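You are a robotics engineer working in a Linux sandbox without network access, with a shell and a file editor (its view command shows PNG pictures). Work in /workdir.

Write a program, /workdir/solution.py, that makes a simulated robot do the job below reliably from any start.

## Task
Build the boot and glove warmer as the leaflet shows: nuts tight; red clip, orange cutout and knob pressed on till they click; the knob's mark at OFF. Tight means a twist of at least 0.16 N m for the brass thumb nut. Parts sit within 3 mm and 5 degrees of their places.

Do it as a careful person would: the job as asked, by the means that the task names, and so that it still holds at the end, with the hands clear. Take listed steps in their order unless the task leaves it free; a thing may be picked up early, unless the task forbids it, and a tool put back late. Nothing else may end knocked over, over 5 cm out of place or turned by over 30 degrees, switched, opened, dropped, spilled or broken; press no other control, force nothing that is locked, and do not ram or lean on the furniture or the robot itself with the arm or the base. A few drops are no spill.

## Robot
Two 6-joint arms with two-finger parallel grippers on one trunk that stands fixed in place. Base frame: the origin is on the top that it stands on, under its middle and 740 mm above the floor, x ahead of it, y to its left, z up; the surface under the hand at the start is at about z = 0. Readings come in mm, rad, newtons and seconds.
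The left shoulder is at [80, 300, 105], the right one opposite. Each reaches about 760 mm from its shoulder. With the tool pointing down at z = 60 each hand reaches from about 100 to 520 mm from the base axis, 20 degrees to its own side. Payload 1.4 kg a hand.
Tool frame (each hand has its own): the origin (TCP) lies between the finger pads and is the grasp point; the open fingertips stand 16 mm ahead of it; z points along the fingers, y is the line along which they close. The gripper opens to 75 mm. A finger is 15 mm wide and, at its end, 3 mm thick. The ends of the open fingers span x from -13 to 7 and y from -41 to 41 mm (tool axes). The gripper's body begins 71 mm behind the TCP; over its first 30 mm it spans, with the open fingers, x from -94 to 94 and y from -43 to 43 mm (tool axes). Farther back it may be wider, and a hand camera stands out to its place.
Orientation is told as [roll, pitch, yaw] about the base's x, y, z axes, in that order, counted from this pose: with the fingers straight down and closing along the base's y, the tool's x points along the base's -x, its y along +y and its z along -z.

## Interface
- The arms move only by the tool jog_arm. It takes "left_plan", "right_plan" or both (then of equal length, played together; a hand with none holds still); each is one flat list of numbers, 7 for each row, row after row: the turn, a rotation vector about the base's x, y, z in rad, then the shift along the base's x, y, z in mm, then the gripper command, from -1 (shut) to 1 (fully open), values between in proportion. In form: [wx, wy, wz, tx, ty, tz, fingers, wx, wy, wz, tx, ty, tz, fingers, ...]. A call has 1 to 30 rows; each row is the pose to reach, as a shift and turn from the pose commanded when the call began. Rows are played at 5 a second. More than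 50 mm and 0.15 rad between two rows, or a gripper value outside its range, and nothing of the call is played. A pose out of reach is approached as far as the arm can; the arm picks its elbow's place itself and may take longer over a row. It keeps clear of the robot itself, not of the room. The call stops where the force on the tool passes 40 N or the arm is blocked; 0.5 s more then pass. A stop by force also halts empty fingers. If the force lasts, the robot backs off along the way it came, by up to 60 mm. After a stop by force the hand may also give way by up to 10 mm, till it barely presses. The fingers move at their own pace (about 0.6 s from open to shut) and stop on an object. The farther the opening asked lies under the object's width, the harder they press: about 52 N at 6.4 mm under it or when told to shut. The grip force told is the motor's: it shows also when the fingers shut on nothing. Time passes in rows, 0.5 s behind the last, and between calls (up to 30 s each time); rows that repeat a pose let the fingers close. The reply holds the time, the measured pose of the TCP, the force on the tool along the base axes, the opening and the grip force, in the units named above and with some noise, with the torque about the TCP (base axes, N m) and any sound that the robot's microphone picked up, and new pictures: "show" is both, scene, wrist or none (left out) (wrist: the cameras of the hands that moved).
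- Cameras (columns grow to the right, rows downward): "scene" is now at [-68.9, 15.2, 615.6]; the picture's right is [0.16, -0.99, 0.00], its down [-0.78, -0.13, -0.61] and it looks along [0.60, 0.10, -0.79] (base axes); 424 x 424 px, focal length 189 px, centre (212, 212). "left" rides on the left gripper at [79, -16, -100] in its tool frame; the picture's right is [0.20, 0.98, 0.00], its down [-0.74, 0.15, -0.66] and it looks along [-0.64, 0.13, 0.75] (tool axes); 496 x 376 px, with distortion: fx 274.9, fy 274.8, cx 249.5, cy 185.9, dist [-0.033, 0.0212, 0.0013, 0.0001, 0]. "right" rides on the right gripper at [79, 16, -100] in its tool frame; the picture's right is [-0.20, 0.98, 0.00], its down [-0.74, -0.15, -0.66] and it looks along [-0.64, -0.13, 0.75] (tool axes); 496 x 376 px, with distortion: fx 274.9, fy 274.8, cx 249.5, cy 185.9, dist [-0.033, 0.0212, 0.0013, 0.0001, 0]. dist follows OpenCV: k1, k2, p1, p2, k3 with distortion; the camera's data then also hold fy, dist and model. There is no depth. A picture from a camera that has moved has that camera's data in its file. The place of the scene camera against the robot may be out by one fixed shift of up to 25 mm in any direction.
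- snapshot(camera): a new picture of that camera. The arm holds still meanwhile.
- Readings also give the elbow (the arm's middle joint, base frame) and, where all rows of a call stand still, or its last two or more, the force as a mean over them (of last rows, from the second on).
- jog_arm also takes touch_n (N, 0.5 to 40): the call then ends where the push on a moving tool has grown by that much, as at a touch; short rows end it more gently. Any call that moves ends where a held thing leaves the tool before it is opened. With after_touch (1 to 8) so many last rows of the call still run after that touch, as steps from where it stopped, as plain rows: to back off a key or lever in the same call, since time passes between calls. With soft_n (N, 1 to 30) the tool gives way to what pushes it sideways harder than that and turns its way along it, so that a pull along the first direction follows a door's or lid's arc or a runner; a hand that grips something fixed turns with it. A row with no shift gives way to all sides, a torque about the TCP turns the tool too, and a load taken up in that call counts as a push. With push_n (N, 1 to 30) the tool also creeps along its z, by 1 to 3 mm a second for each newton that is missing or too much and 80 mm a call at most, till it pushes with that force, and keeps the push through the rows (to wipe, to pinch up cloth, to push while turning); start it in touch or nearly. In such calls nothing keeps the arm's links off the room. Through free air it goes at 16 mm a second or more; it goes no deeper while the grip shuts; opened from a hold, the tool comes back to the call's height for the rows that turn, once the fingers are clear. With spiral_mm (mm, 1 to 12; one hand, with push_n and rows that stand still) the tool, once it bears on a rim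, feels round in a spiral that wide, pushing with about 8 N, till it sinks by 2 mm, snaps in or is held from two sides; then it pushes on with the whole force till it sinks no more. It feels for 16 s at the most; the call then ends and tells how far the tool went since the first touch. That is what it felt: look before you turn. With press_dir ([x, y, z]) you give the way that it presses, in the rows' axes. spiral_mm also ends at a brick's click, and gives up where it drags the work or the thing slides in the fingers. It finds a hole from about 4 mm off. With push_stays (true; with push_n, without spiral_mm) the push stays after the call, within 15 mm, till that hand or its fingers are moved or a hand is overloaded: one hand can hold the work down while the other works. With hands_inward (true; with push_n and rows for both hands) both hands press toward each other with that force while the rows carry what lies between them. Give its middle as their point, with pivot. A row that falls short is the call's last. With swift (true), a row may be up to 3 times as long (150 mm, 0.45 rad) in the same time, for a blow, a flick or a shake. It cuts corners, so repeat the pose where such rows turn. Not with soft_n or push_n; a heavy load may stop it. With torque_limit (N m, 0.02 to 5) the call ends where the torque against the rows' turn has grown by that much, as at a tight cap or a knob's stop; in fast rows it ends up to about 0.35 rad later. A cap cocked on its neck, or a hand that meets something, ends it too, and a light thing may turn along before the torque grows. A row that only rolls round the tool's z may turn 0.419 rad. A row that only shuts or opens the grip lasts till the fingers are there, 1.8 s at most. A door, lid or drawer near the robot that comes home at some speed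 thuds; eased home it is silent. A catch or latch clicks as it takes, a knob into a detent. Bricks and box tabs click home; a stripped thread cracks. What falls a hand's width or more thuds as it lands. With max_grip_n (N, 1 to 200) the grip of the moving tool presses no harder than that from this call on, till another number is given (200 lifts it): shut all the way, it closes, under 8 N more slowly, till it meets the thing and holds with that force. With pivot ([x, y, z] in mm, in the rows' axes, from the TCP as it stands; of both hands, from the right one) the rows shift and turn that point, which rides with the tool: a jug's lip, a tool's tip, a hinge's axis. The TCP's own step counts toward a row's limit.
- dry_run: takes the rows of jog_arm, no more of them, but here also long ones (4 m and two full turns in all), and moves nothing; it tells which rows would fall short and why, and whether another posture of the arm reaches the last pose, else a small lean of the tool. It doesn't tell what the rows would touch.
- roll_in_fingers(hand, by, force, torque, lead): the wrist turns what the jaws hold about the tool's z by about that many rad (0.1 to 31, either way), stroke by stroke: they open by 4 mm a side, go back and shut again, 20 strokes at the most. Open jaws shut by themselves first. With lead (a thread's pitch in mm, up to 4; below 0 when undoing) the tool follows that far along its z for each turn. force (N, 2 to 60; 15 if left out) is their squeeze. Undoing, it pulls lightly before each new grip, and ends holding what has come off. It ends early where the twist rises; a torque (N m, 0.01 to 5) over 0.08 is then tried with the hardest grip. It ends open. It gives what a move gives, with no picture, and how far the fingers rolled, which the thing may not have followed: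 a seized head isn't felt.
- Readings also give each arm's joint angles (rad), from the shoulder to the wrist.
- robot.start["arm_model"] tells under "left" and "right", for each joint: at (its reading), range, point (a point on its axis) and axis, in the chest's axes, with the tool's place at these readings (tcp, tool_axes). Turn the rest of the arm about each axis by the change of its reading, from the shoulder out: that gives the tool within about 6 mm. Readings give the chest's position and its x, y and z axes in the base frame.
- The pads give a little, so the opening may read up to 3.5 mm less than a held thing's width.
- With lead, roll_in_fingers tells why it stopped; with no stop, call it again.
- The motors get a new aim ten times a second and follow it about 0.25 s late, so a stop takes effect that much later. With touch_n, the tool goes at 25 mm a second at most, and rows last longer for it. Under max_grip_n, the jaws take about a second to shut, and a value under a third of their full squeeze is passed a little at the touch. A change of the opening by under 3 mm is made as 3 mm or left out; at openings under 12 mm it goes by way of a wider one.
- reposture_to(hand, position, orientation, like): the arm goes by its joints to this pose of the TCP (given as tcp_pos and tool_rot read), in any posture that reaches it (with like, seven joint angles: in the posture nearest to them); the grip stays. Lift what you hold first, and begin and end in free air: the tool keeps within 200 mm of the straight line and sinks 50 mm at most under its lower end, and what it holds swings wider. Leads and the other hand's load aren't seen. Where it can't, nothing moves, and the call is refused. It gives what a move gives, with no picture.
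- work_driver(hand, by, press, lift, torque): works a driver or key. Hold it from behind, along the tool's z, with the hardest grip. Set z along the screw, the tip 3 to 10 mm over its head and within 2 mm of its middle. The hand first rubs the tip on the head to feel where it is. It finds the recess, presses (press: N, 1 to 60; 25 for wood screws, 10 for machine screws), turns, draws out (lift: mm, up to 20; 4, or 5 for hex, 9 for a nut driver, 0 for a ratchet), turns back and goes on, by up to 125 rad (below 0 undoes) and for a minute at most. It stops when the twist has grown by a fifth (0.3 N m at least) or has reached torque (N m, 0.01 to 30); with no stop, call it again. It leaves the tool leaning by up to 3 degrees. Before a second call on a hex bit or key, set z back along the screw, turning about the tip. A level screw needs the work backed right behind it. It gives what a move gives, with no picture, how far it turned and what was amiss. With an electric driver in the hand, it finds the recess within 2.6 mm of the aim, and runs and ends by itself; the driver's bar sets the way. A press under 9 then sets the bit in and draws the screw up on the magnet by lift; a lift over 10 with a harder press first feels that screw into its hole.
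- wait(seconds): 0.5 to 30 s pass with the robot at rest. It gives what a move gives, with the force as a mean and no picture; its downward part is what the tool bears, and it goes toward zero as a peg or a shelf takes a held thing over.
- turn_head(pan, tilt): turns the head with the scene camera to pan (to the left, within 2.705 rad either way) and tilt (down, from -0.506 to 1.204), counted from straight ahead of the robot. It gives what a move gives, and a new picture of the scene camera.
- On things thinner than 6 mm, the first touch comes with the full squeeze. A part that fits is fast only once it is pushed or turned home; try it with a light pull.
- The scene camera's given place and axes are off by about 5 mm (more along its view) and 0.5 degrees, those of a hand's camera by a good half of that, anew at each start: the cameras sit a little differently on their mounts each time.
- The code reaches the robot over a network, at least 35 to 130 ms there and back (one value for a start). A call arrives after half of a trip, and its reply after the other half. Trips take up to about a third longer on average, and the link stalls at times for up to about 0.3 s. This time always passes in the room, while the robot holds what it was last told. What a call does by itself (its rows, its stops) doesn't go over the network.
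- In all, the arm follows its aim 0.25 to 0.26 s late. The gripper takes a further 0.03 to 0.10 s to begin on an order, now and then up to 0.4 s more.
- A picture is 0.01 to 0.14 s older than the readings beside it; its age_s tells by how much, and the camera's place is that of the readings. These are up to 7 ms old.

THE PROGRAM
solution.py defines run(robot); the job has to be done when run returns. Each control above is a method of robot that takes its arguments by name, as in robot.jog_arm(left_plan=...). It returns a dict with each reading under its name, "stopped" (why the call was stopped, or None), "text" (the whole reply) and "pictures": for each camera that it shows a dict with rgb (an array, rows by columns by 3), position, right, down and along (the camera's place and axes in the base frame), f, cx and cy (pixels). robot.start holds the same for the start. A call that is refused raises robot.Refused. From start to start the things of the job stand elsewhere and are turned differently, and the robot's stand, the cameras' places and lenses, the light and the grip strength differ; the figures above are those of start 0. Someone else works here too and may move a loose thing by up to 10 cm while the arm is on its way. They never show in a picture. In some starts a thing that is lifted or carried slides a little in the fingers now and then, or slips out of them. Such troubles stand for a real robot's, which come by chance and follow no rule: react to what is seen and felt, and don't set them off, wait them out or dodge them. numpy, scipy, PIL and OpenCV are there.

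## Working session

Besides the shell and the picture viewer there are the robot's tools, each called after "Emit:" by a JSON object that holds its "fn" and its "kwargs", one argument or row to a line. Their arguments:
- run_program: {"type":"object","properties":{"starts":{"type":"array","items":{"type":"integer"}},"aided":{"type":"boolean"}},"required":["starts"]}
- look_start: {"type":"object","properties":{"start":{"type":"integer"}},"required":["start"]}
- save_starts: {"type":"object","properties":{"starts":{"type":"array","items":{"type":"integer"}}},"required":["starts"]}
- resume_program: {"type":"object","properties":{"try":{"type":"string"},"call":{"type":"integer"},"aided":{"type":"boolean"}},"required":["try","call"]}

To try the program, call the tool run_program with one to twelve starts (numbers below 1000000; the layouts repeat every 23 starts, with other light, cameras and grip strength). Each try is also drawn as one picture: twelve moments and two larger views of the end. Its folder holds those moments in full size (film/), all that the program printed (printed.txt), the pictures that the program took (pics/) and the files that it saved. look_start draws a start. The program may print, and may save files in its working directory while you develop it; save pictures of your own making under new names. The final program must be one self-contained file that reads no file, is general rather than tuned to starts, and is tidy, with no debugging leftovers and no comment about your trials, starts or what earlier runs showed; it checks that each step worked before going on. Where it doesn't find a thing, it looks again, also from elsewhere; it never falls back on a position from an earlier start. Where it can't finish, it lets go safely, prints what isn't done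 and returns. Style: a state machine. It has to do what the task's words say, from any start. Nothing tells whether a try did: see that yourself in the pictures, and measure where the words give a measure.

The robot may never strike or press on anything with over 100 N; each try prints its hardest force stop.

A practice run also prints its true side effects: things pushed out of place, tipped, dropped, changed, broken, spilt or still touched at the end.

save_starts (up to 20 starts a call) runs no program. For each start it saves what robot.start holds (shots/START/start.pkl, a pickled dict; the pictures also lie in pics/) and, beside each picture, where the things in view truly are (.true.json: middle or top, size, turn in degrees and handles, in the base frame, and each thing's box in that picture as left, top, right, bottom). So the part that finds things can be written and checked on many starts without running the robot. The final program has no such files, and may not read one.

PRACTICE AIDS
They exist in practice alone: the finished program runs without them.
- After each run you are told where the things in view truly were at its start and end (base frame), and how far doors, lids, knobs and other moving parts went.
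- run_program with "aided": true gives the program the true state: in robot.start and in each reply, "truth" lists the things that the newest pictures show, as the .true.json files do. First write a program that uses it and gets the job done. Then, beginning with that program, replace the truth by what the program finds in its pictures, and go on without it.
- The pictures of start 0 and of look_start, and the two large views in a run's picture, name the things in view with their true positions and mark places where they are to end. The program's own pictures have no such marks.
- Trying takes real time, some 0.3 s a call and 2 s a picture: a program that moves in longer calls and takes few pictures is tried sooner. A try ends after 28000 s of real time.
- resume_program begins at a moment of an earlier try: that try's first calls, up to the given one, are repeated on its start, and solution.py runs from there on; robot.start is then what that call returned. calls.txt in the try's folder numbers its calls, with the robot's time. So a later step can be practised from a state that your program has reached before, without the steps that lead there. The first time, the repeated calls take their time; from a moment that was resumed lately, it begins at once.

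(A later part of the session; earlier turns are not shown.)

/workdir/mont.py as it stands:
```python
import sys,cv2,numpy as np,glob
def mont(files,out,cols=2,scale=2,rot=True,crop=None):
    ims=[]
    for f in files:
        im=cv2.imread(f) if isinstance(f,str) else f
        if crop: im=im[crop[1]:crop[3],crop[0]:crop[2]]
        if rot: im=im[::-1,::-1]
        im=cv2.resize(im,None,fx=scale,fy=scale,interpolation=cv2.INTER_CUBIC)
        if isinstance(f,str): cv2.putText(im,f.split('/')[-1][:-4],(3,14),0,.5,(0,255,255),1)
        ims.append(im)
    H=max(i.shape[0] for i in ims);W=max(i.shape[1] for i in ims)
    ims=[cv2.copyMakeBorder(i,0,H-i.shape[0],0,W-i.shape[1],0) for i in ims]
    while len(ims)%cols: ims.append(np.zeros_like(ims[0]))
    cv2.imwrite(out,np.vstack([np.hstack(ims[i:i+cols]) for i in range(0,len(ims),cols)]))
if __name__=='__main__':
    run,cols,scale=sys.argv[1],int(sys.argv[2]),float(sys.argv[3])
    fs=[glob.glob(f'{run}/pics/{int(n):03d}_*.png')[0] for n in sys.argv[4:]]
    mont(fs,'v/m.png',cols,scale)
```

Emit:
{"fn": "run_program", "kwargs": {
  "starts": [24,25,26,27,28,34,37,38,40,41,43,45]
}}

```text
start 24: the program ran to its end; ended at 1549 s after 799 calls; force stops 0; side effects: none; picture: runs/019_start24/film.png
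truly, at the start (base frame, mm): white fan wheel middle [445.0, 5.0, 20.0], turned -90.0 degrees; copper heater block middle [452.0, -52.0, 26.0], turned 98.0 degrees; green dust filter middle [516.0, -87.0, 23.0], turned -16.0 degrees; black charcoal filter middle [496.0, -155.0, 29.0], turned 100.0 degrees; black warmer deck middle [200.0, 539.0, 22.0], turned 30.0 degrees; blue boot nozzle middle [400.0, 555.0, 32.0], turned -90.0 degrees; short air pipe middle [456.0, 571.0, 51.0], turned -95.0 degrees; yellow glove nozzle middle [285.0, -85.0, 32.0], turned -90.0 degrees; long air pipe middle [594.0, 677.0, 16.0], turned -86.0 degrees; blue boot nozzle middle [412.0, 378.0, 32.0], turned -109.0 degrees; short air pipe middle [480.0, 326.0, 51.0], turned 21.0 degrees; yellow glove nozzle middle [281.0, -186.0, 32.0], turned -37.0 degrees; orange thermal cutout middle [418.0, -265.0, 8.0], turned -47.0 degrees; brass thumb nut middle [375.0, -110.0, 14.0], turned -90.0 degrees; brass thumb nut middle [375.0, -180.0, 14.0], turned -90.0 degrees; white timer knob middle [285.0, 5.0, 16.0], turned -90.0 degrees
truly, at the end (base frame, mm): black warmer deck middle [345.0, 203.0, 82.0], turned -90.0 degrees; long air pipe middle [387.0, 255.0, 147.0], turned -117.0 degrees; blue boot nozzle middle [389.0, 150.0, 232.0], turned -149.0 degrees; short air pipe middle [303.0, 151.0, 117.0], turned -165.0 degrees; yellow glove nozzle middle [303.0, 256.0, 172.0], turned -47.0 degrees; long air pipe middle [387.0, 151.0, 147.0], turned 149.0 degrees; blue boot nozzle middle [387.0, 255.0, 232.0], turned -54.0 degrees; short air pipe middle [303.0, 255.0, 117.0], turned -4.0 degrees; yellow glove nozzle middle [303.0, 151.0, 172.0], turned 35.0 degrees; brass thumb nut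 middle [345.0, 312.0, 80.0], turned -140.0 degrees; brass thumb nut middle [345.0, 96.0, 80.0], turned -138.0 degrees; white timer knob middle [235.0, 204.0, 46.0], turned -90.0 degrees; grey warmer case middle [320.0, 204.0, 47.0], turned -90.0 degrees; brown parts board middle [345.0, 205.0, 11.0], turned -90.0 degrees

start 25: the program ran to its end; ended at 1884 s after 827 calls; force stops 1, the hardest at 40 N; side effects: none; picture: runs/019_start25/film.png
truly, at the start (base frame, mm): white fan wheel middle [445.0, -145.0, 20.0], turned -90.0 degrees; copper heater block middle [332.0, -369.0, 26.0], turned -86.0 degrees; green dust filter middle [455.0, -280.0, 29.0], turned -90.0 degrees; black charcoal filter middle [486.0, -391.0, 23.0], turned 106.0 degrees; black warmer deck middle [235.0, 423.0, 22.0], turned 81.0 degrees; long air pipe middle [496.0, 447.0, 81.0], turned -3.0 degrees; blue boot nozzle middle [402.0, 452.0, 32.0], turned 0.0 degrees; short air pipe middle [411.0, 352.0, 51.0], turned -10.0 degrees; yellow glove nozzle middle [285.0, -235.0, 32.0], turned -90.0 degrees; long air pipe middle [485.0, 330.0, 81.0], turned -131.0 degrees; blue boot nozzle middle [470.0, 240.0, 32.0], turned -79.0 degrees; short air pipe middle [476.0, 167.0, 51.0], turned -32.0 degrees; yellow glove nozzle middle [218.0, -338.0, 32.0], turned 99.0 degrees; red fan clip middle [460.0, -92.0, 12.0], turned 175.0 degrees; orange thermal cutout middle [530.0, -219.0, 8.0], turned 36.0 degrees; brass thumb nut middle [413.0, -393.0, 8.0], turned 85.0 degrees
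truly, at the end (base frame, mm): white fan wheel middle [354.0, 118.0, 36.0], turned -52.0 degrees; copper heater block middle [351.0, 61.0, 32.0], turned -92.0 degrees; green dust filter middle [350.0, 21.0, 35.0], turned -92.0 degrees; black charcoal filter middle [349.0, -15.0, 35.0], turned -92.0 degrees; black warmer deck middle [183.0, 548.0, 20.0], turned 60.0 degrees; long air pipe middle [496.0, 447.0, 81.0], turned -3.0 degrees; blue boot nozzle middle [402.0, 452.0, 32.0], turned 0.0 degrees; short air pipe middle [411.0, 352.0, 51.0], turned -10.0 degrees; yellow glove nozzle middle [285.0, -235.0, 32.0], turned -90.0 degrees; long air pipe middle [485.0, 330.0, 81.0], turned -131.0 degrees; blue boot nozzle middle [470.0, 240.0, 32.0], turned -79.0 degrees; short air pipe middle [476.0, 167.0, 51.0], turned -32.0 degrees; yellow glove nozzle middle [218.0, -338.0, 32.0], turned 99.0 degrees; brass thumb nut middle [413.0, -393.0, 8.0], turned 85.0 degrees; brass thumb nut middle [413.0, -321.0, 14.0], turned -163.0 degrees; white timer knob middle [285.0, -145.0, 15.0], turned -90.0 degrees

start 26: the program ran to its end; ended at 2085 s after 1255 calls; force stops 0; side effects: none; picture: runs/019_start26/film.png
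truly, at the start (base frame, mm): white fan wheel middle [445.0, -95.0, 20.0], turned -90.0 degrees; copper heater block middle [478.0, -163.0, 26.0], turned -94.0 degrees; green dust filter middle [345.0, -355.0, 6.0], turned -61.0 degrees; black charcoal filter middle [473.0, -344.0, 23.0], turned 83.0 degrees; black warmer deck middle [275.0, 395.0, 22.0], turned -90.0 degrees; long air pipe middle [493.0, 412.0, 81.0], turned -55.0 degrees; blue boot nozzle middle [401.0, 436.0, 32.0], turned 139.0 degrees; yellow glove nozzle middle [285.0, -185.0, 32.0], turned -90.0 degrees; long air pipe middle [517.0, 517.0, 75.0], turned -179.0 degrees; blue boot nozzle middle [400.0, 335.0, 32.0], turned -90.0 degrees; short air pipe middle [394.0, 273.0, 51.0], turned -77.0 degrees; yellow glove nozzle middle [268.0, -292.0, 32.0], turned -124.0 degrees; orange thermal cutout middle [460.0, -304.0, 14.0], turned 146.0 degrees; brass thumb nut middle [442.0, -229.0, 14.0], turned -4.0 degrees; brass thumb nut middle [349.0, -263.0, 14.0], turned 48.0 degrees; white timer knob middle [285.0, -95.0, 16.0], turned -90.0 degrees
truly, at the end (base frame, mm): black warmer deck middle [344.0, 102.0, 82.0], turned -90.0 degrees; long air pipe middle [388.0, 154.0, 147.0], turned -91.0 degrees; blue boot nozzle middle [387.0, 50.0, 232.0], turned 83.0 degrees; short air pipe middle [302.0, 51.0, 117.0], turned -155.0 degrees; yellow glove nozzle middle [303.0, 155.0, 172.0], turned -60.0 degrees; long air pipe middle [387.0, 50.0, 147.0], turned 93.0 degrees; blue boot nozzle middle [389.0, 154.0, 232.0], turned -123.0 degrees; short air pipe middle [303.0, 155.0, 117.0], turned -102.0 degrees; yellow glove nozzle middle [301.0, 50.0, 172.0], turned -36.0 degrees; brass thumb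 nut middle [344.0, -5.0, 80.0], turned -61.0 degrees; brass thumb nut middle [345.0, 211.0, 80.0], turned 39.0 degrees; white timer knob middle [235.0, 104.0, 46.0], turned -89.0 degrees; grey warmer case middle [320.0, 104.0, 47.0], turned -90.0 degrees; brown parts board middle [345.0, 104.0, 11.0], turned -90.0 degrees

start 27: the program ran to its end; ended at 1767 s after 989 calls; force stops 0; side effects: none; picture: runs/019_start27/film.png
truly, at the start (base frame, mm): white fan wheel middle [461.0, -383.0, 20.0], turned -33.0 degrees; copper heater block middle [455.0, -475.0, 26.0], turned -90.0 degrees; green dust filter middle [385.0, -637.0, 23.0], turned -92.0 degrees; black charcoal filter middle [455.0, -585.0, 29.0], turned -90.0 degrees; black warmer deck middle [210.0, 74.0, 22.0], turned 160.0 degrees; long air pipe middle [436.0, 330.0, 15.0], turned 177.0 degrees; blue boot nozzle middle [392.0, 135.0, 32.0], turned -2.0 degrees; short air pipe middle [519.0, 218.0, 45.0], turned -161.0 degrees; yellow glove nozzle middle [285.0, -485.0, 32.0], turned -90.0 degrees; long air pipe middle [486.0, 167.0, 81.0], turned -82.0 degrees; blue boot nozzle middle [405.0, 3.0, 32.0], turned 95.0 degrees; short air pipe middle [476.0, -146.0, 51.0], turned 160.0 degrees; yellow glove nozzle middle [285.0, -565.0, 32.0], turned -90.0 degrees; orange thermal cutout middle [455.0, -553.0, 14.0], turned 130.0 degrees; brass thumb nut middle [485.0, -630.0, 11.0], turned -147.0 degrees; brass thumb nut middle [351.0, -573.0, 14.0], turned 117.0 degrees
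truly, at the end (base frame, mm): black warmer deck middle [345.0, -196.0, 82.0], turned -90.0 degrees; long air pipe middle [387.0, -249.0, 147.0], turned -163.0 degrees; blue boot nozzle middle [388.0, -249.0, 232.0], turned -38.0 degrees; short air pipe middle [303.0, -248.0, 117.0], turned -39.0 degrees; yellow glove nozzle middle [303.0, -145.0, 172.0], turned -23.0 degrees; long air pipe middle [387.0, -144.0, 147.0], turned -166.0 degrees; blue boot nozzle middle [387.0, -144.0, 232.0], turned 89.0 degrees; short air pipe middle [303.0, -144.0, 117.0], turned 176.0 degrees; yellow glove nozzle middle [303.0, -248.0, 172.0], turned -30.0 degrees; brass thumb nut middle [345.0, -303.0, 80.0], turned -140.0 degrees; brass thumb nut middle [345.0, -87.0, 80.0], turned 120.0 degrees; white timer knob middle [235.0, -195.0, 46.0], turned -91.0 degrees; grey warmer case middle [320.0, -195.0, 47.0], turned -90.0 degrees; brown parts board middle [345.0, -195.0, 11.0], turned -90.0 degrees

start 28: the program ran to its end; ended at 1685 s after 941 calls; force stops 0; side effects: none; picture: runs/019_start28/film.png
truly, at the start (base frame, mm): white fan wheel middle [450.0, -11.0, 20.0], turned -127.0 degrees; copper heater block middle [455.0, -75.0, 26.0], turned -90.0 degrees; green dust filter middle [496.0, -149.0, 29.0], turned 124.0 degrees; black charcoal filter middle [474.0, -216.0, 29.0], turned 106.0 degrees; black warmer deck middle [239.0, 502.0, 22.0], turned 67.0 degrees; long air pipe middle [574.0, 699.0, 15.0], turned 133.0 degrees; blue boot nozzle middle [515.0, 493.0, 29.0], turned 97.0 degrees; yellow glove nozzle middle [285.0, -85.0, 32.0], turned -90.0 degrees; long air pipe middle [444.0, 441.0, 81.0], turned 119.0 degrees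; blue boot nozzle middle [472.0, 208.0, 32.0], turned 30.0 degrees; short air pipe middle [397.0, 381.0, 51.0], turned 133.0 degrees; yellow glove nozzle middle [230.0, -190.0, 32.0], turned 82.0 degrees; orange thermal cutout middle [375.0, -45.0, 21.0], turned -90.0 degrees; brass thumb nut middle [375.0, -110.0, 14.0], turned -90.0 degrees; brass thumb nut middle [406.0, -205.0, 14.0], turned -153.0 degrees; white timer knob middle [296.0, -154.0, 16.0], turned 8.0 degrees
truly, at the end (base frame, mm): black warmer deck middle [346.0, 203.0, 82.0], turned -90.0 degrees; long air pipe middle [389.0, 151.0, 147.0], turned -133.0 degrees; blue boot nozzle middle [391.0, 255.0, 232.0], turned 88.0 degrees; short air pipe middle [304.0, 151.0, 117.0], turned -148.0 degrees; yellow glove nozzle middle [304.0, 255.0, 172.0], turned -40.0 degrees; long air pipe middle [389.0, 255.0, 147.0], turned 116.0 degrees; blue boot nozzle middle [390.0, 151.0, 232.0], turned 93.0 degrees; short air pipe middle [304.0, 255.0, 117.0], turned 151.0 degrees; yellow glove nozzle middle [303.0, 152.0, 172.0], turned 119.0 degrees; brass thumb nut middle [345.0, 312.0, 80.0], turned -112.0 degrees; brass thumb nut middle [345.0, 96.0, 80.0], turned 129.0 degrees; white timer knob middle [235.0, 204.0, 46.0], turned -90.0 degrees; grey warmer case middle [320.0, 204.0, 47.0], turned -90.0 degrees; brown parts board middle [345.0, 205.0, 11.0], turned -90.0 degrees

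start 34: the program ran to its end; ended at 1410 s after 630 calls; force stops 0; side effects: none; picture: runs/019_start34/film.png
truly, at the start (base frame, mm): white fan wheel middle [445.0, 5.0, 20.0], turned -90.0 degrees; copper heater block middle [455.0, -75.0, 26.0], turned -90.0 degrees; green dust filter middle [446.0, -256.0, 6.0], turned 92.0 degrees; black charcoal filter middle [381.0, -260.0, 8.0], turned 119.0 degrees; black warmer deck middle [224.0, 533.0, 22.0], turned 113.0 degrees; long air pipe middle [440.0, 577.0, 81.0], turned 78.0 degrees; blue boot nozzle middle [529.0, 472.0, 26.0], turned 172.0 degrees; short air pipe middle [463.0, 493.0, 51.0], turned 95.0 degrees; yellow glove nozzle middle [285.0, -85.0, 32.0], turned -90.0 degrees; long air pipe middle [410.0, 507.0, 81.0], turned 1.0 degrees; blue boot nozzle middle [472.0, 383.0, 32.0], turned 77.0 degrees; short air pipe middle [466.0, 184.0, 51.0], turned 7.0 degrees; yellow glove nozzle middle [285.0, -165.0, 32.0], turned -90.0 degrees; orange thermal cutout middle [357.0, -167.0, 14.0], turned 156.0 degrees; brass thumb nut middle [469.0, -176.0, 14.0], turned 98.0 degrees; brass thumb nut middle [519.0, -177.0, 8.0], turned 65.0 degrees
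truly, at the end (base frame, mm): white fan wheel middle [345.0, 267.0, 36.0], turned -90.0 degrees; copper heater block middle [344.0, 211.0, 32.0], turned -90.0 degrees; green dust filter middle [344.0, 170.0, 35.0], turned -90.0 degrees; black charcoal filter middle [347.0, 133.0, 43.0], turned 91.0 degrees; black warmer deck middle [224.0, 533.0, 22.0], turned 113.0 degrees; long air pipe middle [440.0, 577.0, 81.0], turned 78.0 degrees; blue boot nozzle middle [529.0, 472.0, 26.0], turned 172.0 degrees; short air pipe middle [463.0, 493.0, 51.0], turned 95.0 degrees; yellow glove nozzle middle [285.0, -85.0, 32.0], turned -90.0 degrees; long air pipe middle [410.0, 507.0, 81.0], turned 1.0 degrees; blue boot nozzle middle [472.0, 383.0, 32.0], turned 77.0 degrees; short air pipe middle [466.0, 184.0, 51.0], turned 7.0 degrees; yellow glove nozzle middle [285.0, -165.0, 32.0], turned -90.0 degrees; red fan clip middle [345.0, 267.0, 56.0], turned 163.0 degrees; orange thermal cutout middle [399.0, 210.0, 27.0], turned -74.0 degrees; brass thumb nut middle [469.0, -176.0, 14.0], turned 98.0 degrees

start 37: the program ran to its end; ended at 872 s after 414 calls; force stops 0; side effects: none; picture: runs/019_start37/film.png
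truly, at the start (base frame, mm): white fan wheel middle [395.0, -45.0, 20.0], turned -90.0 degrees; copper heater block middle [441.0, -127.0, 26.0], turned 29.0 degrees; green dust filter middle [289.0, -295.0, 23.0], turned -100.0 degrees; black charcoal filter middle [483.0, -251.0, 11.0], turned 26.0 degrees; black warmer deck middle [173.0, 522.0, 22.0], turned -68.0 degrees; blue boot nozzle middle [471.0, 466.0, 26.0], turned -58.0 degrees; yellow glove nozzle middle [235.0, -135.0, 32.0], turned -90.0 degrees; long air pipe middle [348.0, 450.0, 81.0], turned -39.0 degrees; blue boot nozzle middle [350.0, 385.0, 32.0], turned -90.0 degrees; short air pipe middle [434.0, 314.0, 51.0], turned -114.0 degrees; yellow glove nozzle middle [261.0, -232.0, 32.0], turned -90.0 degrees; orange thermal cutout middle [386.0, -179.0, 14.0], turned 60.0 degrees; brass thumb nut middle [325.0, -160.0, 14.0], turned -90.0 degrees; brass thumb nut middle [366.0, -286.0, 8.0], turned 127.0 degrees; white timer knob middle [163.0, -242.0, 16.0], turned 17.0 degrees; brown parts board middle [295.0, 155.0, 11.0], turned -90.0 degrees
truly, at the end (base frame, mm): white fan wheel middle [295.0, 217.0, 36.0], turned -101.0 degrees; copper heater block middle [295.0, 159.0, 32.0], turned 90.0 degrees; green dust filter middle [295.0, 119.0, 35.0], turned 90.0 degrees; black charcoal filter middle [295.0, 83.0, 35.0], turned -90.0 degrees; black warmer deck middle [173.0, 522.0, 22.0], turned -68.0 degrees; long air pipe middle [407.0, 596.0, 75.0], turned 95.0 degrees; blue boot nozzle middle [471.0, 466.0, 26.0], turned -58.0 degrees; short air pipe middle [339.0, 565.0, 51.0], turned 171.0 degrees; yellow glove nozzle middle [235.0, -135.0, 32.0], turned -90.0 degrees; long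 air pipe middle [348.0, 450.0, 81.0], turned -39.0 degrees; blue boot nozzle middle [350.0, 385.0, 32.0], turned -90.0 degrees; short air pipe middle [434.0, 314.0, 51.0], turned -114.0 degrees; yellow glove nozzle middle [261.0, -232.0, 32.0], turned -90.0 degrees; red fan clip middle [295.0, 217.0, 56.0], turned -169.0 degrees; orange thermal cutout middle [349.0, 160.0, 27.0], turned -69.0 degrees; brass thumb nut middle [325.0, -160.0, 14.0], turned -90.0 degrees
truly, parts that move: boot dryer key slides from 0 (shut) to 4 (open) mm: -0 at the start, -0 to -0 on the way, -0 at the end

start 38: the program ran to its end; ended at 1756 s after 913 calls; force stops 0; side effects: none; picture: runs/019_start38/film.png
truly, at the start (base frame, mm): white fan wheel middle [445.0, 5.0, 20.0], turned -90.0 degrees; copper heater block middle [544.0, -89.0, 12.0], turned 153.0 degrees; green dust filter middle [534.0, -157.0, 6.0], turned -8.0 degrees; black charcoal filter middle [439.0, -168.0, 29.0], turned -90.0 degrees; black warmer deck middle [220.0, 525.0, 22.0], turned 60.0 degrees; long air pipe middle [409.0, 451.0, 81.0], turned 130.0 degrees; blue boot nozzle middle [397.0, 541.0, 32.0], turned 129.0 degrees; short air pipe middle [518.0, 522.0, 45.0], turned -109.0 degrees; yellow glove nozzle middle [285.0, -85.0, 32.0], turned -90.0 degrees; long air pipe middle [474.0, 652.0, 75.0], turned 164.0 degrees; blue boot nozzle middle [407.0, 384.0, 32.0], turned -24.0 degrees; short air pipe middle [456.0, 314.0, 51.0], turned -113.0 degrees; yellow glove nozzle middle [274.0, -186.0, 32.0], turned 25.0 degrees; red fan clip middle [462.0, 194.0, 12.0], turned 163.0 degrees; orange thermal cutout middle [461.0, -218.0, 14.0], turned 76.0 degrees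; brass thumb nut middle [519.0, -224.0, 8.0], turned 162.0 degrees
truly, at the end (base frame, mm): black warmer deck middle [343.0, 204.0, 82.0], turned -90.0 degrees; long air pipe middle [386.0, 257.0, 147.0], turned 107.0 degrees; blue boot nozzle middle [385.0, 152.0, 232.0], turned 58.0 degrees; short air pipe middle [301.0, 152.0, 117.0], turned -134.0 degrees; yellow glove nozzle middle [302.0, 256.0, 172.0], turned -48.0 degrees; long air pipe middle [385.0, 152.0, 147.0], turned 145.0 degrees; blue boot nozzle middle [386.0, 257.0, 232.0], turned 34.0 degrees; short air pipe middle [302.0, 256.0, 117.0], turned -126.0 degrees; yellow glove nozzle middle [301.0, 153.0, 172.0], turned 68.0 degrees; brass thumb nut middle [344.0, 97.0, 80.0], turned 145.0 degrees; brass thumb nut middle [345.0, 313.0, 80.0], turned -95.0 degrees; white timer knob middle [234.0, 205.0, 46.0], turned -90.0 degrees; grey warmer case middle [319.0, 205.0, 47.0], turned -90.0 degrees; brown parts board middle [345.0, 205.0, 11.0], turned -90.0 degrees

start 40: the program ran to its end; ended at 2480 s after 1508 calls; force stops 0; side effects: none; picture: runs/019_start40/film.png
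truly, at the start (base frame, mm): white fan wheel middle [445.0, 5.0, 20.0], turned -90.0 degrees; copper heater block middle [441.0, -86.0, 26.0], turned -70.0 degrees; green dust filter middle [535.0, -118.0, 6.0], turned -91.0 degrees; black charcoal filter middle [532.0, -209.0, 8.0], turned -1.0 degrees; black warmer deck middle [211.0, 571.0, 22.0], turned -107.0 degrees; blue boot nozzle middle [394.0, 469.0, 32.0], turned -163.0 degrees; short air pipe middle [513.0, 538.0, 45.0], turned 168.0 degrees; yellow glove nozzle middle [308.0, -190.0, 32.0], turned 143.0 degrees; long air pipe middle [465.0, 525.0, 81.0], turned -90.0 degrees; blue boot nozzle middle [407.0, 388.0, 32.0], turned -86.0 degrees; short air pipe middle [466.0, 194.0, 51.0], turned 106.0 degrees; yellow glove nozzle middle [205.0, -176.0, 32.0], turned -66.0 degrees; brass thumb nut middle [375.0, -110.0, 14.0], turned -90.0 degrees; brass thumb nut middle [363.0, -193.0, 14.0], turned 6.0 degrees; white timer knob middle [285.0, 5.0, 16.0], turned -90.0 degrees; brown parts board middle [345.0, 205.0, 11.0], turned -90.0 degrees
truly, at the end (base frame, mm): black warmer deck middle [345.0, 206.0, 82.0], turned -90.0 degrees; long air pipe middle [388.0, 154.0, 147.0], turned 90.0 degrees; blue boot nozzle middle [388.0, 258.0, 232.0], turned 176.0 degrees; short air pipe middle [303.0, 154.0, 117.0], turned 103.0 degrees; yellow glove nozzle middle [303.0, 155.0, 172.0], turned 130.0 degrees; long air pipe middle [387.0, 258.0, 147.0], turned -118.0 degrees; blue boot nozzle middle [389.0, 154.0, 232.0], turned -70.0 degrees; short air pipe middle [303.0, 258.0, 117.0], turned 102.0 degrees; yellow glove nozzle middle [302.0, 258.0, 172.0], turned -14.0 degrees; brass thumb nut middle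 [345.0, 313.0, 80.0], turned -125.0 degrees; brass thumb nut middle [345.0, 97.0, 80.0], turned 134.0 degrees; white timer knob middle [235.0, 205.0, 46.0], turned -90.0 degrees; grey warmer case middle [320.0, 205.0, 47.0], turned -90.0 degrees; brown parts board middle [345.0, 205.0, 11.0], turned -90.0 degrees
truly, parts that move: boot dryer key slides from 0 (shut) to 4 (open) mm: -0 at the start, -0 to -0 on the way, -0 at the end

start 41: the program ran to its end; ended at 1878 s after 1022 calls; force stops 0; side effects: none; picture: runs/019_start41/film.png
truly, at the start (base frame, mm): white fan wheel middle [395.0, -95.0, 20.0], turned -90.0 degrees; copper heater block middle [353.0, -364.0, 12.0], turned -80.0 degrees; green dust filter middle [402.0, -190.0, 29.0], turned -170.0 degrees; black charcoal filter middle [341.0, -272.0, 29.0], turned -36.0 degrees; black warmer deck middle [225.0, 395.0, 22.0], turned -90.0 degrees; long air pipe middle [467.0, 428.0, 75.0], turned 119.0 degrees; blue boot nozzle middle [450.0, 554.0, 26.0], turned 177.0 degrees; short air pipe middle [387.0, 424.0, 51.0], turned -163.0 degrees; yellow glove nozzle middle [235.0, -185.0, 32.0], turned -90.0 degrees; blue boot nozzle middle [351.0, 301.0, 32.0], turned 171.0 degrees; short air pipe middle [431.0, 49.0, 51.0], turned -36.0 degrees; yellow glove nozzle middle [235.0, -265.0, 32.0], turned -90.0 degrees; orange thermal cutout middle [284.0, -265.0, 14.0], turned 164.0 degrees; brass thumb nut middle [325.0, -210.0, 14.0], turned -90.0 degrees; brass thumb nut middle [469.0, -337.0, 8.0], turned 55.0 degrees; white timer knob middle [172.0, -286.0, 16.0], turned -86.0 degrees
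truly, at the end (base frame, mm): black warmer deck middle [295.0, 106.0, 82.0], turned -90.0 degrees; long air pipe middle [338.0, 54.0, 147.0], turned 55.0 degrees; blue boot nozzle middle [338.0, 54.0, 232.0], turned 97.0 degrees; short air pipe middle [253.0, 157.0, 117.0], turned 87.0 degrees; yellow glove nozzle middle [252.0, 157.0, 172.0], turned -55.0 degrees; long air pipe middle [337.0, 158.0, 147.0], turned -129.0 degrees; blue boot nozzle middle [338.0, 157.0, 232.0], turned 138.0 degrees; short air pipe middle [254.0, 53.0, 117.0], turned -40.0 degrees; yellow glove nozzle middle [253.0, 53.0, 172.0], turned 3.0 degrees; brass thumb nut middle [294.0, 214.0, 80.0], turned -96.0 degrees; brass thumb nut middle [295.0, -2.0, 80.0], turned 59.0 degrees; white timer knob middle [185.0, 105.0, 46.0], turned -89.0 degrees; grey warmer case middle [270.0, 105.0, 47.0], turned -90.0 degrees; brown parts board middle [295.0, 105.0, 11.0], turned -90.0 degrees

start 43: the program ran to its end; ended at 1454 s after 750 calls; force stops 0; side effects: none; picture: runs/019_start43/film.png
truly, at the start (base frame, mm): white fan wheel middle [459.0, 20.0, 20.0], turned -166.0 degrees; copper heater block middle [473.0, -92.0, 26.0], turned -80.0 degrees; green dust filter middle [389.0, -165.0, 29.0], turned -150.0 degrees; black charcoal filter middle [493.0, -255.0, 8.0], turned -27.0 degrees; black warmer deck middle [198.0, 500.0, 22.0], turned 169.0 degrees; short air pipe middle [514.0, 611.0, 45.0], turned -12.0 degrees; yellow glove nozzle middle [285.0, -85.0, 32.0], turned -90.0 degrees; long air pipe middle [587.0, 488.0, 15.0], turned 91.0 degrees; blue boot nozzle middle [471.0, 350.0, 32.0], turned 10.0 degrees; short air pipe middle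 [466.0, 422.0, 51.0], turned -63.0 degrees; yellow glove nozzle middle [162.0, -181.0, 17.0], turned 90.0 degrees; red fan clip middle [459.0, 170.0, 12.0], turned 58.0 degrees; orange thermal cutout middle [415.0, -78.0, 14.0], turned 135.0 degrees; brass thumb nut middle [322.0, -241.0, 8.0], turned 98.0 degrees; brass thumb nut middle [477.0, -169.0, 14.0], turned 148.0 degrees; white timer knob middle [285.0, 5.0, 16.0], turned -90.0 degrees
truly, at the end (base frame, mm): black warmer deck middle [344.0, 205.0, 82.0], turned -90.0 degrees; long air pipe middle [386.0, 257.0, 147.0], turned -122.0 degrees; blue boot nozzle middle [386.0, 257.0, 232.0], turned -131.0 degrees; short air pipe middle [302.0, 153.0, 117.0], turned -46.0 degrees; yellow glove nozzle middle [301.0, 257.0, 172.0], turned -36.0 degrees; long air pipe middle [387.0, 153.0, 147.0], turned -130.0 degrees; blue boot nozzle middle [389.0, 152.0, 232.0], turned 66.0 degrees; short air pipe middle [302.0, 257.0, 117.0], turned -102.0 degrees; yellow glove nozzle middle [302.0, 153.0, 172.0], turned -78.0 degrees; brass thumb nut middle [344.0, 313.0, 80.0], turned 101.0 degrees; brass thumb nut middle [345.0, 97.0, 80.0], turned 112.0 degrees; white timer knob middle [235.0, 205.0, 46.0], turned -90.0 degrees; grey warmer case middle [320.0, 205.0, 47.0], turned -90.0 degrees; brown parts board middle [345.0, 205.0, 11.0], turned -90.0 degrees

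start 45: the program ran to its end; ended at 1822 s after 1086 calls; force stops 0; side effects: none; picture: runs/019_start45/film.png
truly, at the start (base frame, mm): white fan wheel middle [468.0, 6.0, 20.0], turned -5.0 degrees; copper heater block middle [455.0, -75.0, 26.0], turned -90.0 degrees; green dust filter middle [495.0, -127.0, 29.0], turned -28.0 degrees; black charcoal filter middle [455.0, -185.0, 29.0], turned -90.0 degrees; black warmer deck middle [181.0, 515.0, 22.0], turned -31.0 degrees; long air pipe middle [494.0, 612.0, 81.0], turned -80.0 degrees; blue boot nozzle middle [434.0, 513.0, 32.0], turned 56.0 degrees; yellow glove nozzle middle [285.0, -85.0, 32.0], turned -90.0 degrees; long air pipe middle [424.0, 724.0, 15.0], turned 3.0 degrees; blue boot nozzle middle [400.0, 435.0, 32.0], turned -90.0 degrees; short air pipe middle [457.0, 159.0, 51.0], turned 157.0 degrees; yellow glove nozzle middle [256.0, -175.0, 32.0], turned -14.0 degrees; orange thermal cutout middle [315.0, -290.0, 8.0], turned -93.0 degrees; brass thumb nut middle [449.0, -236.0, 8.0], turned -52.0 degrees; brass thumb nut middle [364.0, -216.0, 14.0], turned 60.0 degrees; white timer knob middle [285.0, 5.0, 16.0], turned -90.0 degrees
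truly, at the end (base frame, mm): black warmer deck middle [346.0, 205.0, 82.0], turned -90.0 degrees; long air pipe middle [388.0, 258.0, 147.0], turned -70.0 degrees; blue boot nozzle middle [389.0, 153.0, 232.0], turned 17.0 degrees; short air pipe middle [304.0, 154.0, 117.0], turned 7.0 degrees; yellow glove nozzle middle [302.0, 258.0, 172.0], turned -45.0 degrees; long air pipe middle [388.0, 153.0, 147.0], turned 150.0 degrees; blue boot nozzle middle [390.0, 258.0, 232.0], turned -101.0 degrees; short air pipe middle [303.0, 258.0, 117.0], turned 167.0 degrees; yellow glove nozzle middle [303.0, 154.0, 172.0], turned 17.0 degrees; brass thumb nut middle [346.0, 98.0, 80.0], turned -130.0 degrees; brass thumb nut middle [345.0, 314.0, 80.0], turned 33.0 degrees; white timer knob middle [235.0, 205.0, 46.0], turned -90.0 degrees; grey warmer case middle [320.0, 206.0, 47.0], turned -90.0 degrees; brown parts board middle [345.0, 205.0, 11.0], turned -90.0 degrees
truly, parts that move: boot dryer key slides from 0 (shut) to 4 (open) mm: -0 at the start, -0 to -0 on the way, -0 at the end
```

```bash
cd /workdir && for s in 24 25 26 27 28 34 37 38 40 41 43 45; do echo "== $s: $(grep -c Fitted runs/019_start$s/log.txt) fitted"; grep -h "Setback\|Traceback\|Error" runs/019_start$s/log.txt | cut -c1-110 | sort | uniq -c | sort -rn; done
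```

```text
== 24: 18 fitted
== 25: 6 fitted
     12 Setback: the deck didn't find its seat
      1 Setback: the left arm was stopped: stopped in row 6 (left hand): the force on the tool passed its limit at 40 
== 26: 18 fitted
      2 Setback: the blue nozzle is held awkwardly
      1 Setback: no free way for the left arm
== 27: 18 fitted
      1 Setback: the blue nozzle isn't where it was
== 28: 18 fitted
      2 Setback: the left arm was stopped: stopped in row 4 (left hand): the held thing left the tool; the commanded p
      1 Setback: the long pipe has moved
      1 Setback: the left arm was stopped: stopped in row 1 (left hand): the held thing left the tool; the commanded p
== 34: 5 fitted
     10 Setback: the charcoal filter isn't where it was
      2 Setback: the grasp on the charcoal filter failed
      1 Setback: the heater isn't where it was
      1 Setback: the charcoal filter doesn't sit right
== 37: 5 fitted
      7 Setback: the charcoal filter isn't where it was
      5 Setback: the grasp on the charcoal filter failed
      1 Setback: the charcoal filter doesn't sit right
== 38: 18 fitted
     11 Setback: the short pipe isn't where it was
      1 Setback: the fan wheel has moved
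== 40: 18 fitted
      2 Setback: the red clip didn't find its seat
      1 Setback: the nut doesn't come tight
      1 Setback: the dust filter doesn't sit right
== 41: 18 fitted
      1 Setback: the right arm was stopped: out of reach
      1 Setback: the red clip has moved
      1 Setback: the orange cutout isn't where it was
      1 Setback: the charcoal filter has moved
== 43: 18 fitted
      1 Setback: the fan wheel has moved
== 45: 18 fitted
      1 Setback: the thumb nut isn't where it was
```

```bash
cd /workdir && awk '/Fitted the charcoal/{f=1} f' runs/019_start37/log.txt | cut -c1-230 | head -70
```

```text
(no output)
```

```bash
cd /workdir && awk '/Fitted the dust/{f=1} f' runs/019_start37/log.txt | cut -c1-200 | head -60; echo; echo =======34;  awk '/Fitted the dust/{f=1} f' runs/019_start34/log.txt | cut -c1-200 | head -60
```

```text
Fitted the dust filter.
  457 == choose call 226
  457 charcoal filter right c6.3 w56 t36>53 [ 204. -423.   10.]>[  0. -72.  12.] hold[25.  0. 37.]
  462   [view 229]
  462   near ['0.88/107/0.96', '0.88/107/0.96', '0.77/107/0.96', '0.42/107/0.83', '0.91/106/0.96', '0.50/129/0.92'] 0 0.99 [ 0.8  0.3 -0.6 -0.6 -1.1 -1. ]
  465   trim [ 0.4  0.2  0.   0.1  2.  -0.1]
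  466   trim [ 0.2 -0.1  0.2 -0.1  0.8 -0.5]
  468   closed 55.2 56 [-0.3  0.1 -0.2  0.2 -0.7  0.7]
  470   [view 235]
  470   hold 0.98 62 [ 0.5  0.2 -0.1 -0.  -0.5 -0.5]
  470 == deliver call 235
  476   [view 237]
  476   case 0.78 405 [ 0. -0. -0.  0.  0.  0.] sight 0.79 406
  476   hold 0.86 39 [ 0.4  0.7 -0.3  0.3 -0.4 -0.7]
  481   [view 240]
  481   case 0.79 387 [ 0.   0.  -0.1  0.3  0.2  0. ] sight 0.79 386
  481   hold 0.9 17 [ 0.5 -0.1 -0.7 -0.2 -0.6 -0. ]
  481   hover [ 0.6 -0.3  0.2  0.9 -0.7 18.6] [0. 0. 0.]
  484   seek [-0.3  0.8 -0.6 -0.3 -2.1 14.7] [-0.1 -1.   1.9]
  484   [view 242]
  484   case 0.77 401 [ 0.  -0.  -0.2  0.9 -0.2  0.1] sight 0.76 396
  484   hold 0.83 17 [ 0.  -0.6 -0.   0.1  0.   0.6]
  484   touching [ 1.2  1.7 -0.3 -3.8  1.2 15.4]
  488   hover [-0.1 -0.1  0.2 -0.6 -0.4 21. ] [0. 0. 0.]
  491   seek [ 0.1  0.5 -0.4 -1.5 -0.6 15.6] [-0.6 -2.   0.4]
  491   [view 245]
  491   case 0.79 387 [-0.  -0.   0.  -0.1 -0.  -0. ] sight 0.79 389
  491   hold 0.68 18 [ 0.  -0.8 -0.  -0.1  0.   0.6]
  491   slid 0.86 29 [ 0.2  1.1 -0.3  8.9 -0.3  6.4]
  491   touching [-1.6  0.1 -0.9  1.8 -2.5  5.2]
  495   hover [-0.1 -0.1 -0.3  1.6  0.1 19.4] [0. 0. 0.]
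  498   seek [-1.7  0.8 -0.7 -3.6 -8.7  5.9] [-0.7 -0.5  0.1]
  500   lower [-0.7  0.   0.   1.  -1.  -4.3] [ 2.3  2.7 -0.1]
  502   push 4 [-0.8 -0.3  0.2  1.1 -2.1 -6.1] [3.1 4.3 1.8] []
  504   push 4 [-1.  -0.2  0.1  1.8 -2.2 -7.2] [ 2.1  4.1 -0.6] []
  506   push 8 [ -1.4  -0.4   0.2   1.6  -3.5 -10.9] [3.  5.3 2.6] []
  508   push 8 [ -1.2  -0.5  -0.    1.9  -3.6 -11.2] [1.  4.8 1.9] []
  509   eased [-0.5 -0.2 -0.2  1.5 -1.1 -7.4] [0.9 1.4 0.1]
  513   [view 257]
  513   case 0.78 544 [ 0.  -0.  -0.1  0.1 -0.1  0. ] sight 0.77 554
  513   seating 0.0 0 [ 0.   0.   0.   0.   0.  -7.8]
Setback: the charcoal filter doesn't sit right
  515 == choose call 258
  515 charcoal filter left c3.5 w56 t8>8 [  0. -73.   4.]>[  0. -72.  12.] hold[ 3.  0. 50.]
  525   [view 262]
  525   near ['0.29/74/0.00', '0.65/80/0.00', '0.68/74/0.00', '0.22/91/0.91', '0.34/82/0.48', '0.42/93/1.00'] 0 0.29 [ 0.1  0.3  0.5 -0.2 -1.3  0.2]
Setback: the charcoal filter isn't where it was
  525 == choose call 262
  532   [view 265]
  540   [view 268]
  543   [view 270]
  557   [view 276]
  557 found 4 views [('charcoal filter', array([18., 24., 85.]))]
  557 == choose call 276
  557 charcoal filter left c5.7 w16 t61>15 [28.  4. 79.]>[  0. -72.  12.] hold[-10.  -0.  39.]
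  571   [view 281]
  571   near ['0.26/129/0.00', '0.37/77/-0.20', '0.33/129/0.00', '0.18/103/0.31', '0.20/123/0.72', '0.39/98/0.53'] 0 0.2 [-0.3  0.1  3.7  1.8  0.4  0.3]
Setback: the charcoal filter isn't where it was
  571 == choose call 281
  580   [view 285]

=======34
Fitted the dust filter.
  536 == choose call 266
  536 charcoal filter right c10.1 w56 t0>0 [  24. -445.    8.]>[ -55. -518.    8.] hold[32. -0. 16.]
  552   [view 269]
  552   near ['0.98/107/0.92', '0.98/107/0.92', '0.98/107/0.92', '0.20/107/0.73', '0.95/107/0.93', '0.35/103/0.93'] 0 1.08 [ 0.2  0.3 -0.3 -0.9  0.7 -0.3]
  556   trim [ 0.2 -0.3  0.1  1.6  1.4  1.6]
  557   trim [ 0.2 -0.3 -0.1  1.5 -0.5  1.6]
  559   closed 55.2 56 [-0.1  0.4  0.1 -1.3  0.7 -1.4]
  560   [view 275]
  560   hold 0.94 91 [-0.1  0.2  0.6  0.2  0.4 -0.7]
  560 == deliver call 275
  567   [view 278]
  567   hold 0.93 91 [-0.2  0.9  0.6  0.2  0.5 -1.1]
  569   down [ 0.3 -0.1  0.2  0.3  0.3 -2.4]
  572   [view 283]
  572   near ['0.96/107/0.84', '0.96/107/0.84', '0.96/107/0.84', '0.49/107/0.83', '0.89/107/0.84', '0.49/129/0.88'] 0 1.05 [-1.  -0.2  0.   0.  -1.2  0.1]
  572 == choose call 283
  572 charcoal filter right c6.3 w56 t36>53 [ -55. -473.    7.]>[  0. -72.  12.] hold[25.  0. 37.]
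  580   [view 286]
  580   near ['0.81/107/0.25', '0.81/107/0.25', '0.81/107/0.25', '0.17/104/0.43', '0.55/107/0.21', '0.33/91/0.69'] 0 0.79 [-0.5  0.8  0.  -0.4  0.9  0.4]
  584   trim [-0.1 -0.3  0.   0.1 -1.   1. ]
  585   trim [-0.2 -0.  -0.1  0.2 -0.6  0.7]
  586   closed 55.2 56 [ 0.1 -0.3  0.2  0.8 -0.  -0. ]
  588   [view 292]
  588   hold 0.97 62 [-0.2  1.3 -0.1 -0.2  0.3 -2.2]
  588 == deliver call 292
  598   [view 295]
  598   case 0.67 414 [ 0. -0. -0.  0.  0.  0.] sight 0.66 415
  598   hold 0.67 56 [-0.7  1.1 -0.6  0.7  0.2 -0.7]
  598   slid 0.78 54 [-0.1  0.1  0.1 -0.9  0.2 -0.8]
  603   [view 298]
  603   case 0.77 364 [ 0.  -0.  -0.   0.3  1.   0. ] sight 0.76 363
  603   hold 0.7 17 [-0.2 -0.   0.3 -0.1  0.3 -0.1]
  603   slid 0.9 28 [-0.   1.   0.   8.3  0.   5.8]
  606   hover [-0.4  0.4 -0.1 -0.5 -0.7 16.6] [0. 0. 0.]
  610   seek [-1.5  0.9 -0.5 -2.  -6.5  4.5] [-3.  -2.7  0. ]
  611   lower [ 0.1 -0.7  0.1  2.2  0.1  3.7] [0.5 0.7 2.4]
  613   push 4 [-0.2 -0.6  0.1  2.3 -0.1  3.3] [-1.4 -0.3  3.2] []
  615   push 8 [-0.5 -0.8 -0.   2.8 -1.2  1.8] [ 0.  -0.1  7.4] []
  617   eased [ 0.3 -0.6  0.2  1.3  0.4  4.2] [-3.3 -2.3 -1.5]
  620   [view 308]
  620   case 0.73 538 [ 0.  -0.  -0.1  0.1 -0.3  0. ] sight 0.72 545
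  620   seating 0.48 38 [-0.4  2.3 -0.1  0.4  0.   3.5]
Setback: the charcoal filter doesn't sit right
  620 == choose call 308
  620 charcoal filter left c3.3 w56 t1>0 [  2. -70.  17.]>[  0. -72.  12.] hold[-2. -0. 40.]
  632   [view 312]
  632   near ['0.23/90/0.00', '0.60/115/0.00', '0.51/120/0.00', '0.24/96/0.84', '0.30/79/0.57', '0.24/103/0.93'] 0 0.21 [ 0.   0.3  1.9  1.5 -0.5  0.1]
Setback: the charcoal filter isn't where it was
  632 == choose call 312
  640   [view 316]
  642   [view 318]
  649   [view 321]
  649 found 3 views []
  649 == choose call 321
  652   [view 323]
  659   [view 326]
  662   [view 328]
  668   [view 331]
  673   [view 333]
```

```bash
cd /workdir && cat vw.py && python3 vw.py 019_start34 295 298 h=110 size=400 cols=4 raw=1 ahead=20 && cp v/m.png v/m1.png && python3 vw.py 019_start37 242 245 257 262 h=110 size=400 cols=4 raw=1 ahead=30
```

```text
"""dev: crops of logged views with overlays.  vw.py run n1 n2 ... [h=half] [raw=1]"""
import os;os.environ['OPENBLAS_NUM_THREADS']='1'
from data import *
from mont import mont
import sys
K={k.name:k for k in KIT}
def getview(run,n):
    d=pickle.load(open(glob.glob(f'/workdir/runs/{run}/views/{n}.pkl')[0],'rb'));d['rgb']=cv2.imdecode(d['rgb'],1);v=unslim(d);v.d=d
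    v.parts=[(K[k],T) for k,T in d['parts']];v.held=None
    if d['held']: i,h=d['held'];v.parts[i]=v.held=(v.parts[i][0],v.tool@h)
    return v
def overlay(v,items,sc):
    im=cv2.resize(v.rgb[...,::-1].copy(),None,fx=sc,fy=sc,interpolation=cv2.INTER_CUBIC)
    for i,(solid,T) in enumerate(items):
        if not v.framed(v.project(carry(T,solid.corners)),-200).any(): continue
        px=v.edge_samples(solid,T,items[:i]+items[i+1:])[1]
        for x,y in (px+.5)*sc-.5: cv2.circle(im,(int(round(x)),int(round(y))),1 if sc>2 else 0,(0,255,0) if solid is not CASE else (255,0,255),-1)
    return im
def crop(v,items,p,half,size):
    sc=size/2/half;im=overlay(v,items,sc);h=size//2
    c=np.clip(((v.project(np.array(p,float))+.5)*sc),0,v.size*sc).astype(int)+h
    im=cv2.copyMakeBorder(im,h,h,h,h,0);return im[c[1]-h:c[1]+h,c[0]-h:c[0]+h][::-1,::-1].copy()
if __name__=='__main__':
    o=dict(h=50,raw=1,cols=4,size=330,ahead=None);out=[]
    for a in sys.argv[1:]:
        if '=' in a: k,x=a.split('=');o[k]=float(x)
        elif '_' in a: run=a
        else:
            v=getview(run,a)
            items=[(k.solid,T) for k,T in v.parts]+[(CASE,v.d.get('case',HERE)),(BOARD,HERE)]
            p=v.held[0].middle_of(v.held[1]) if v.held and o['ahead'] is None else carry(v.tool,[[0,0,o['ahead'] or 45]])[0]
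            if o.get('foot') and v.held: p=at(v.held[1])
            for it in ([[]] if o['raw']>0 else [])+([items] if o['raw']<2 else []):
                im=crop(v,it,p,o['h'],int(o['size']));cv2.putText(im,f'{run[4:]} {a}',(3,14),0,.5,(0,255,255),1);out.append(im)
    mont(out,'v/m.png',int(o['cols']),1,False)
```

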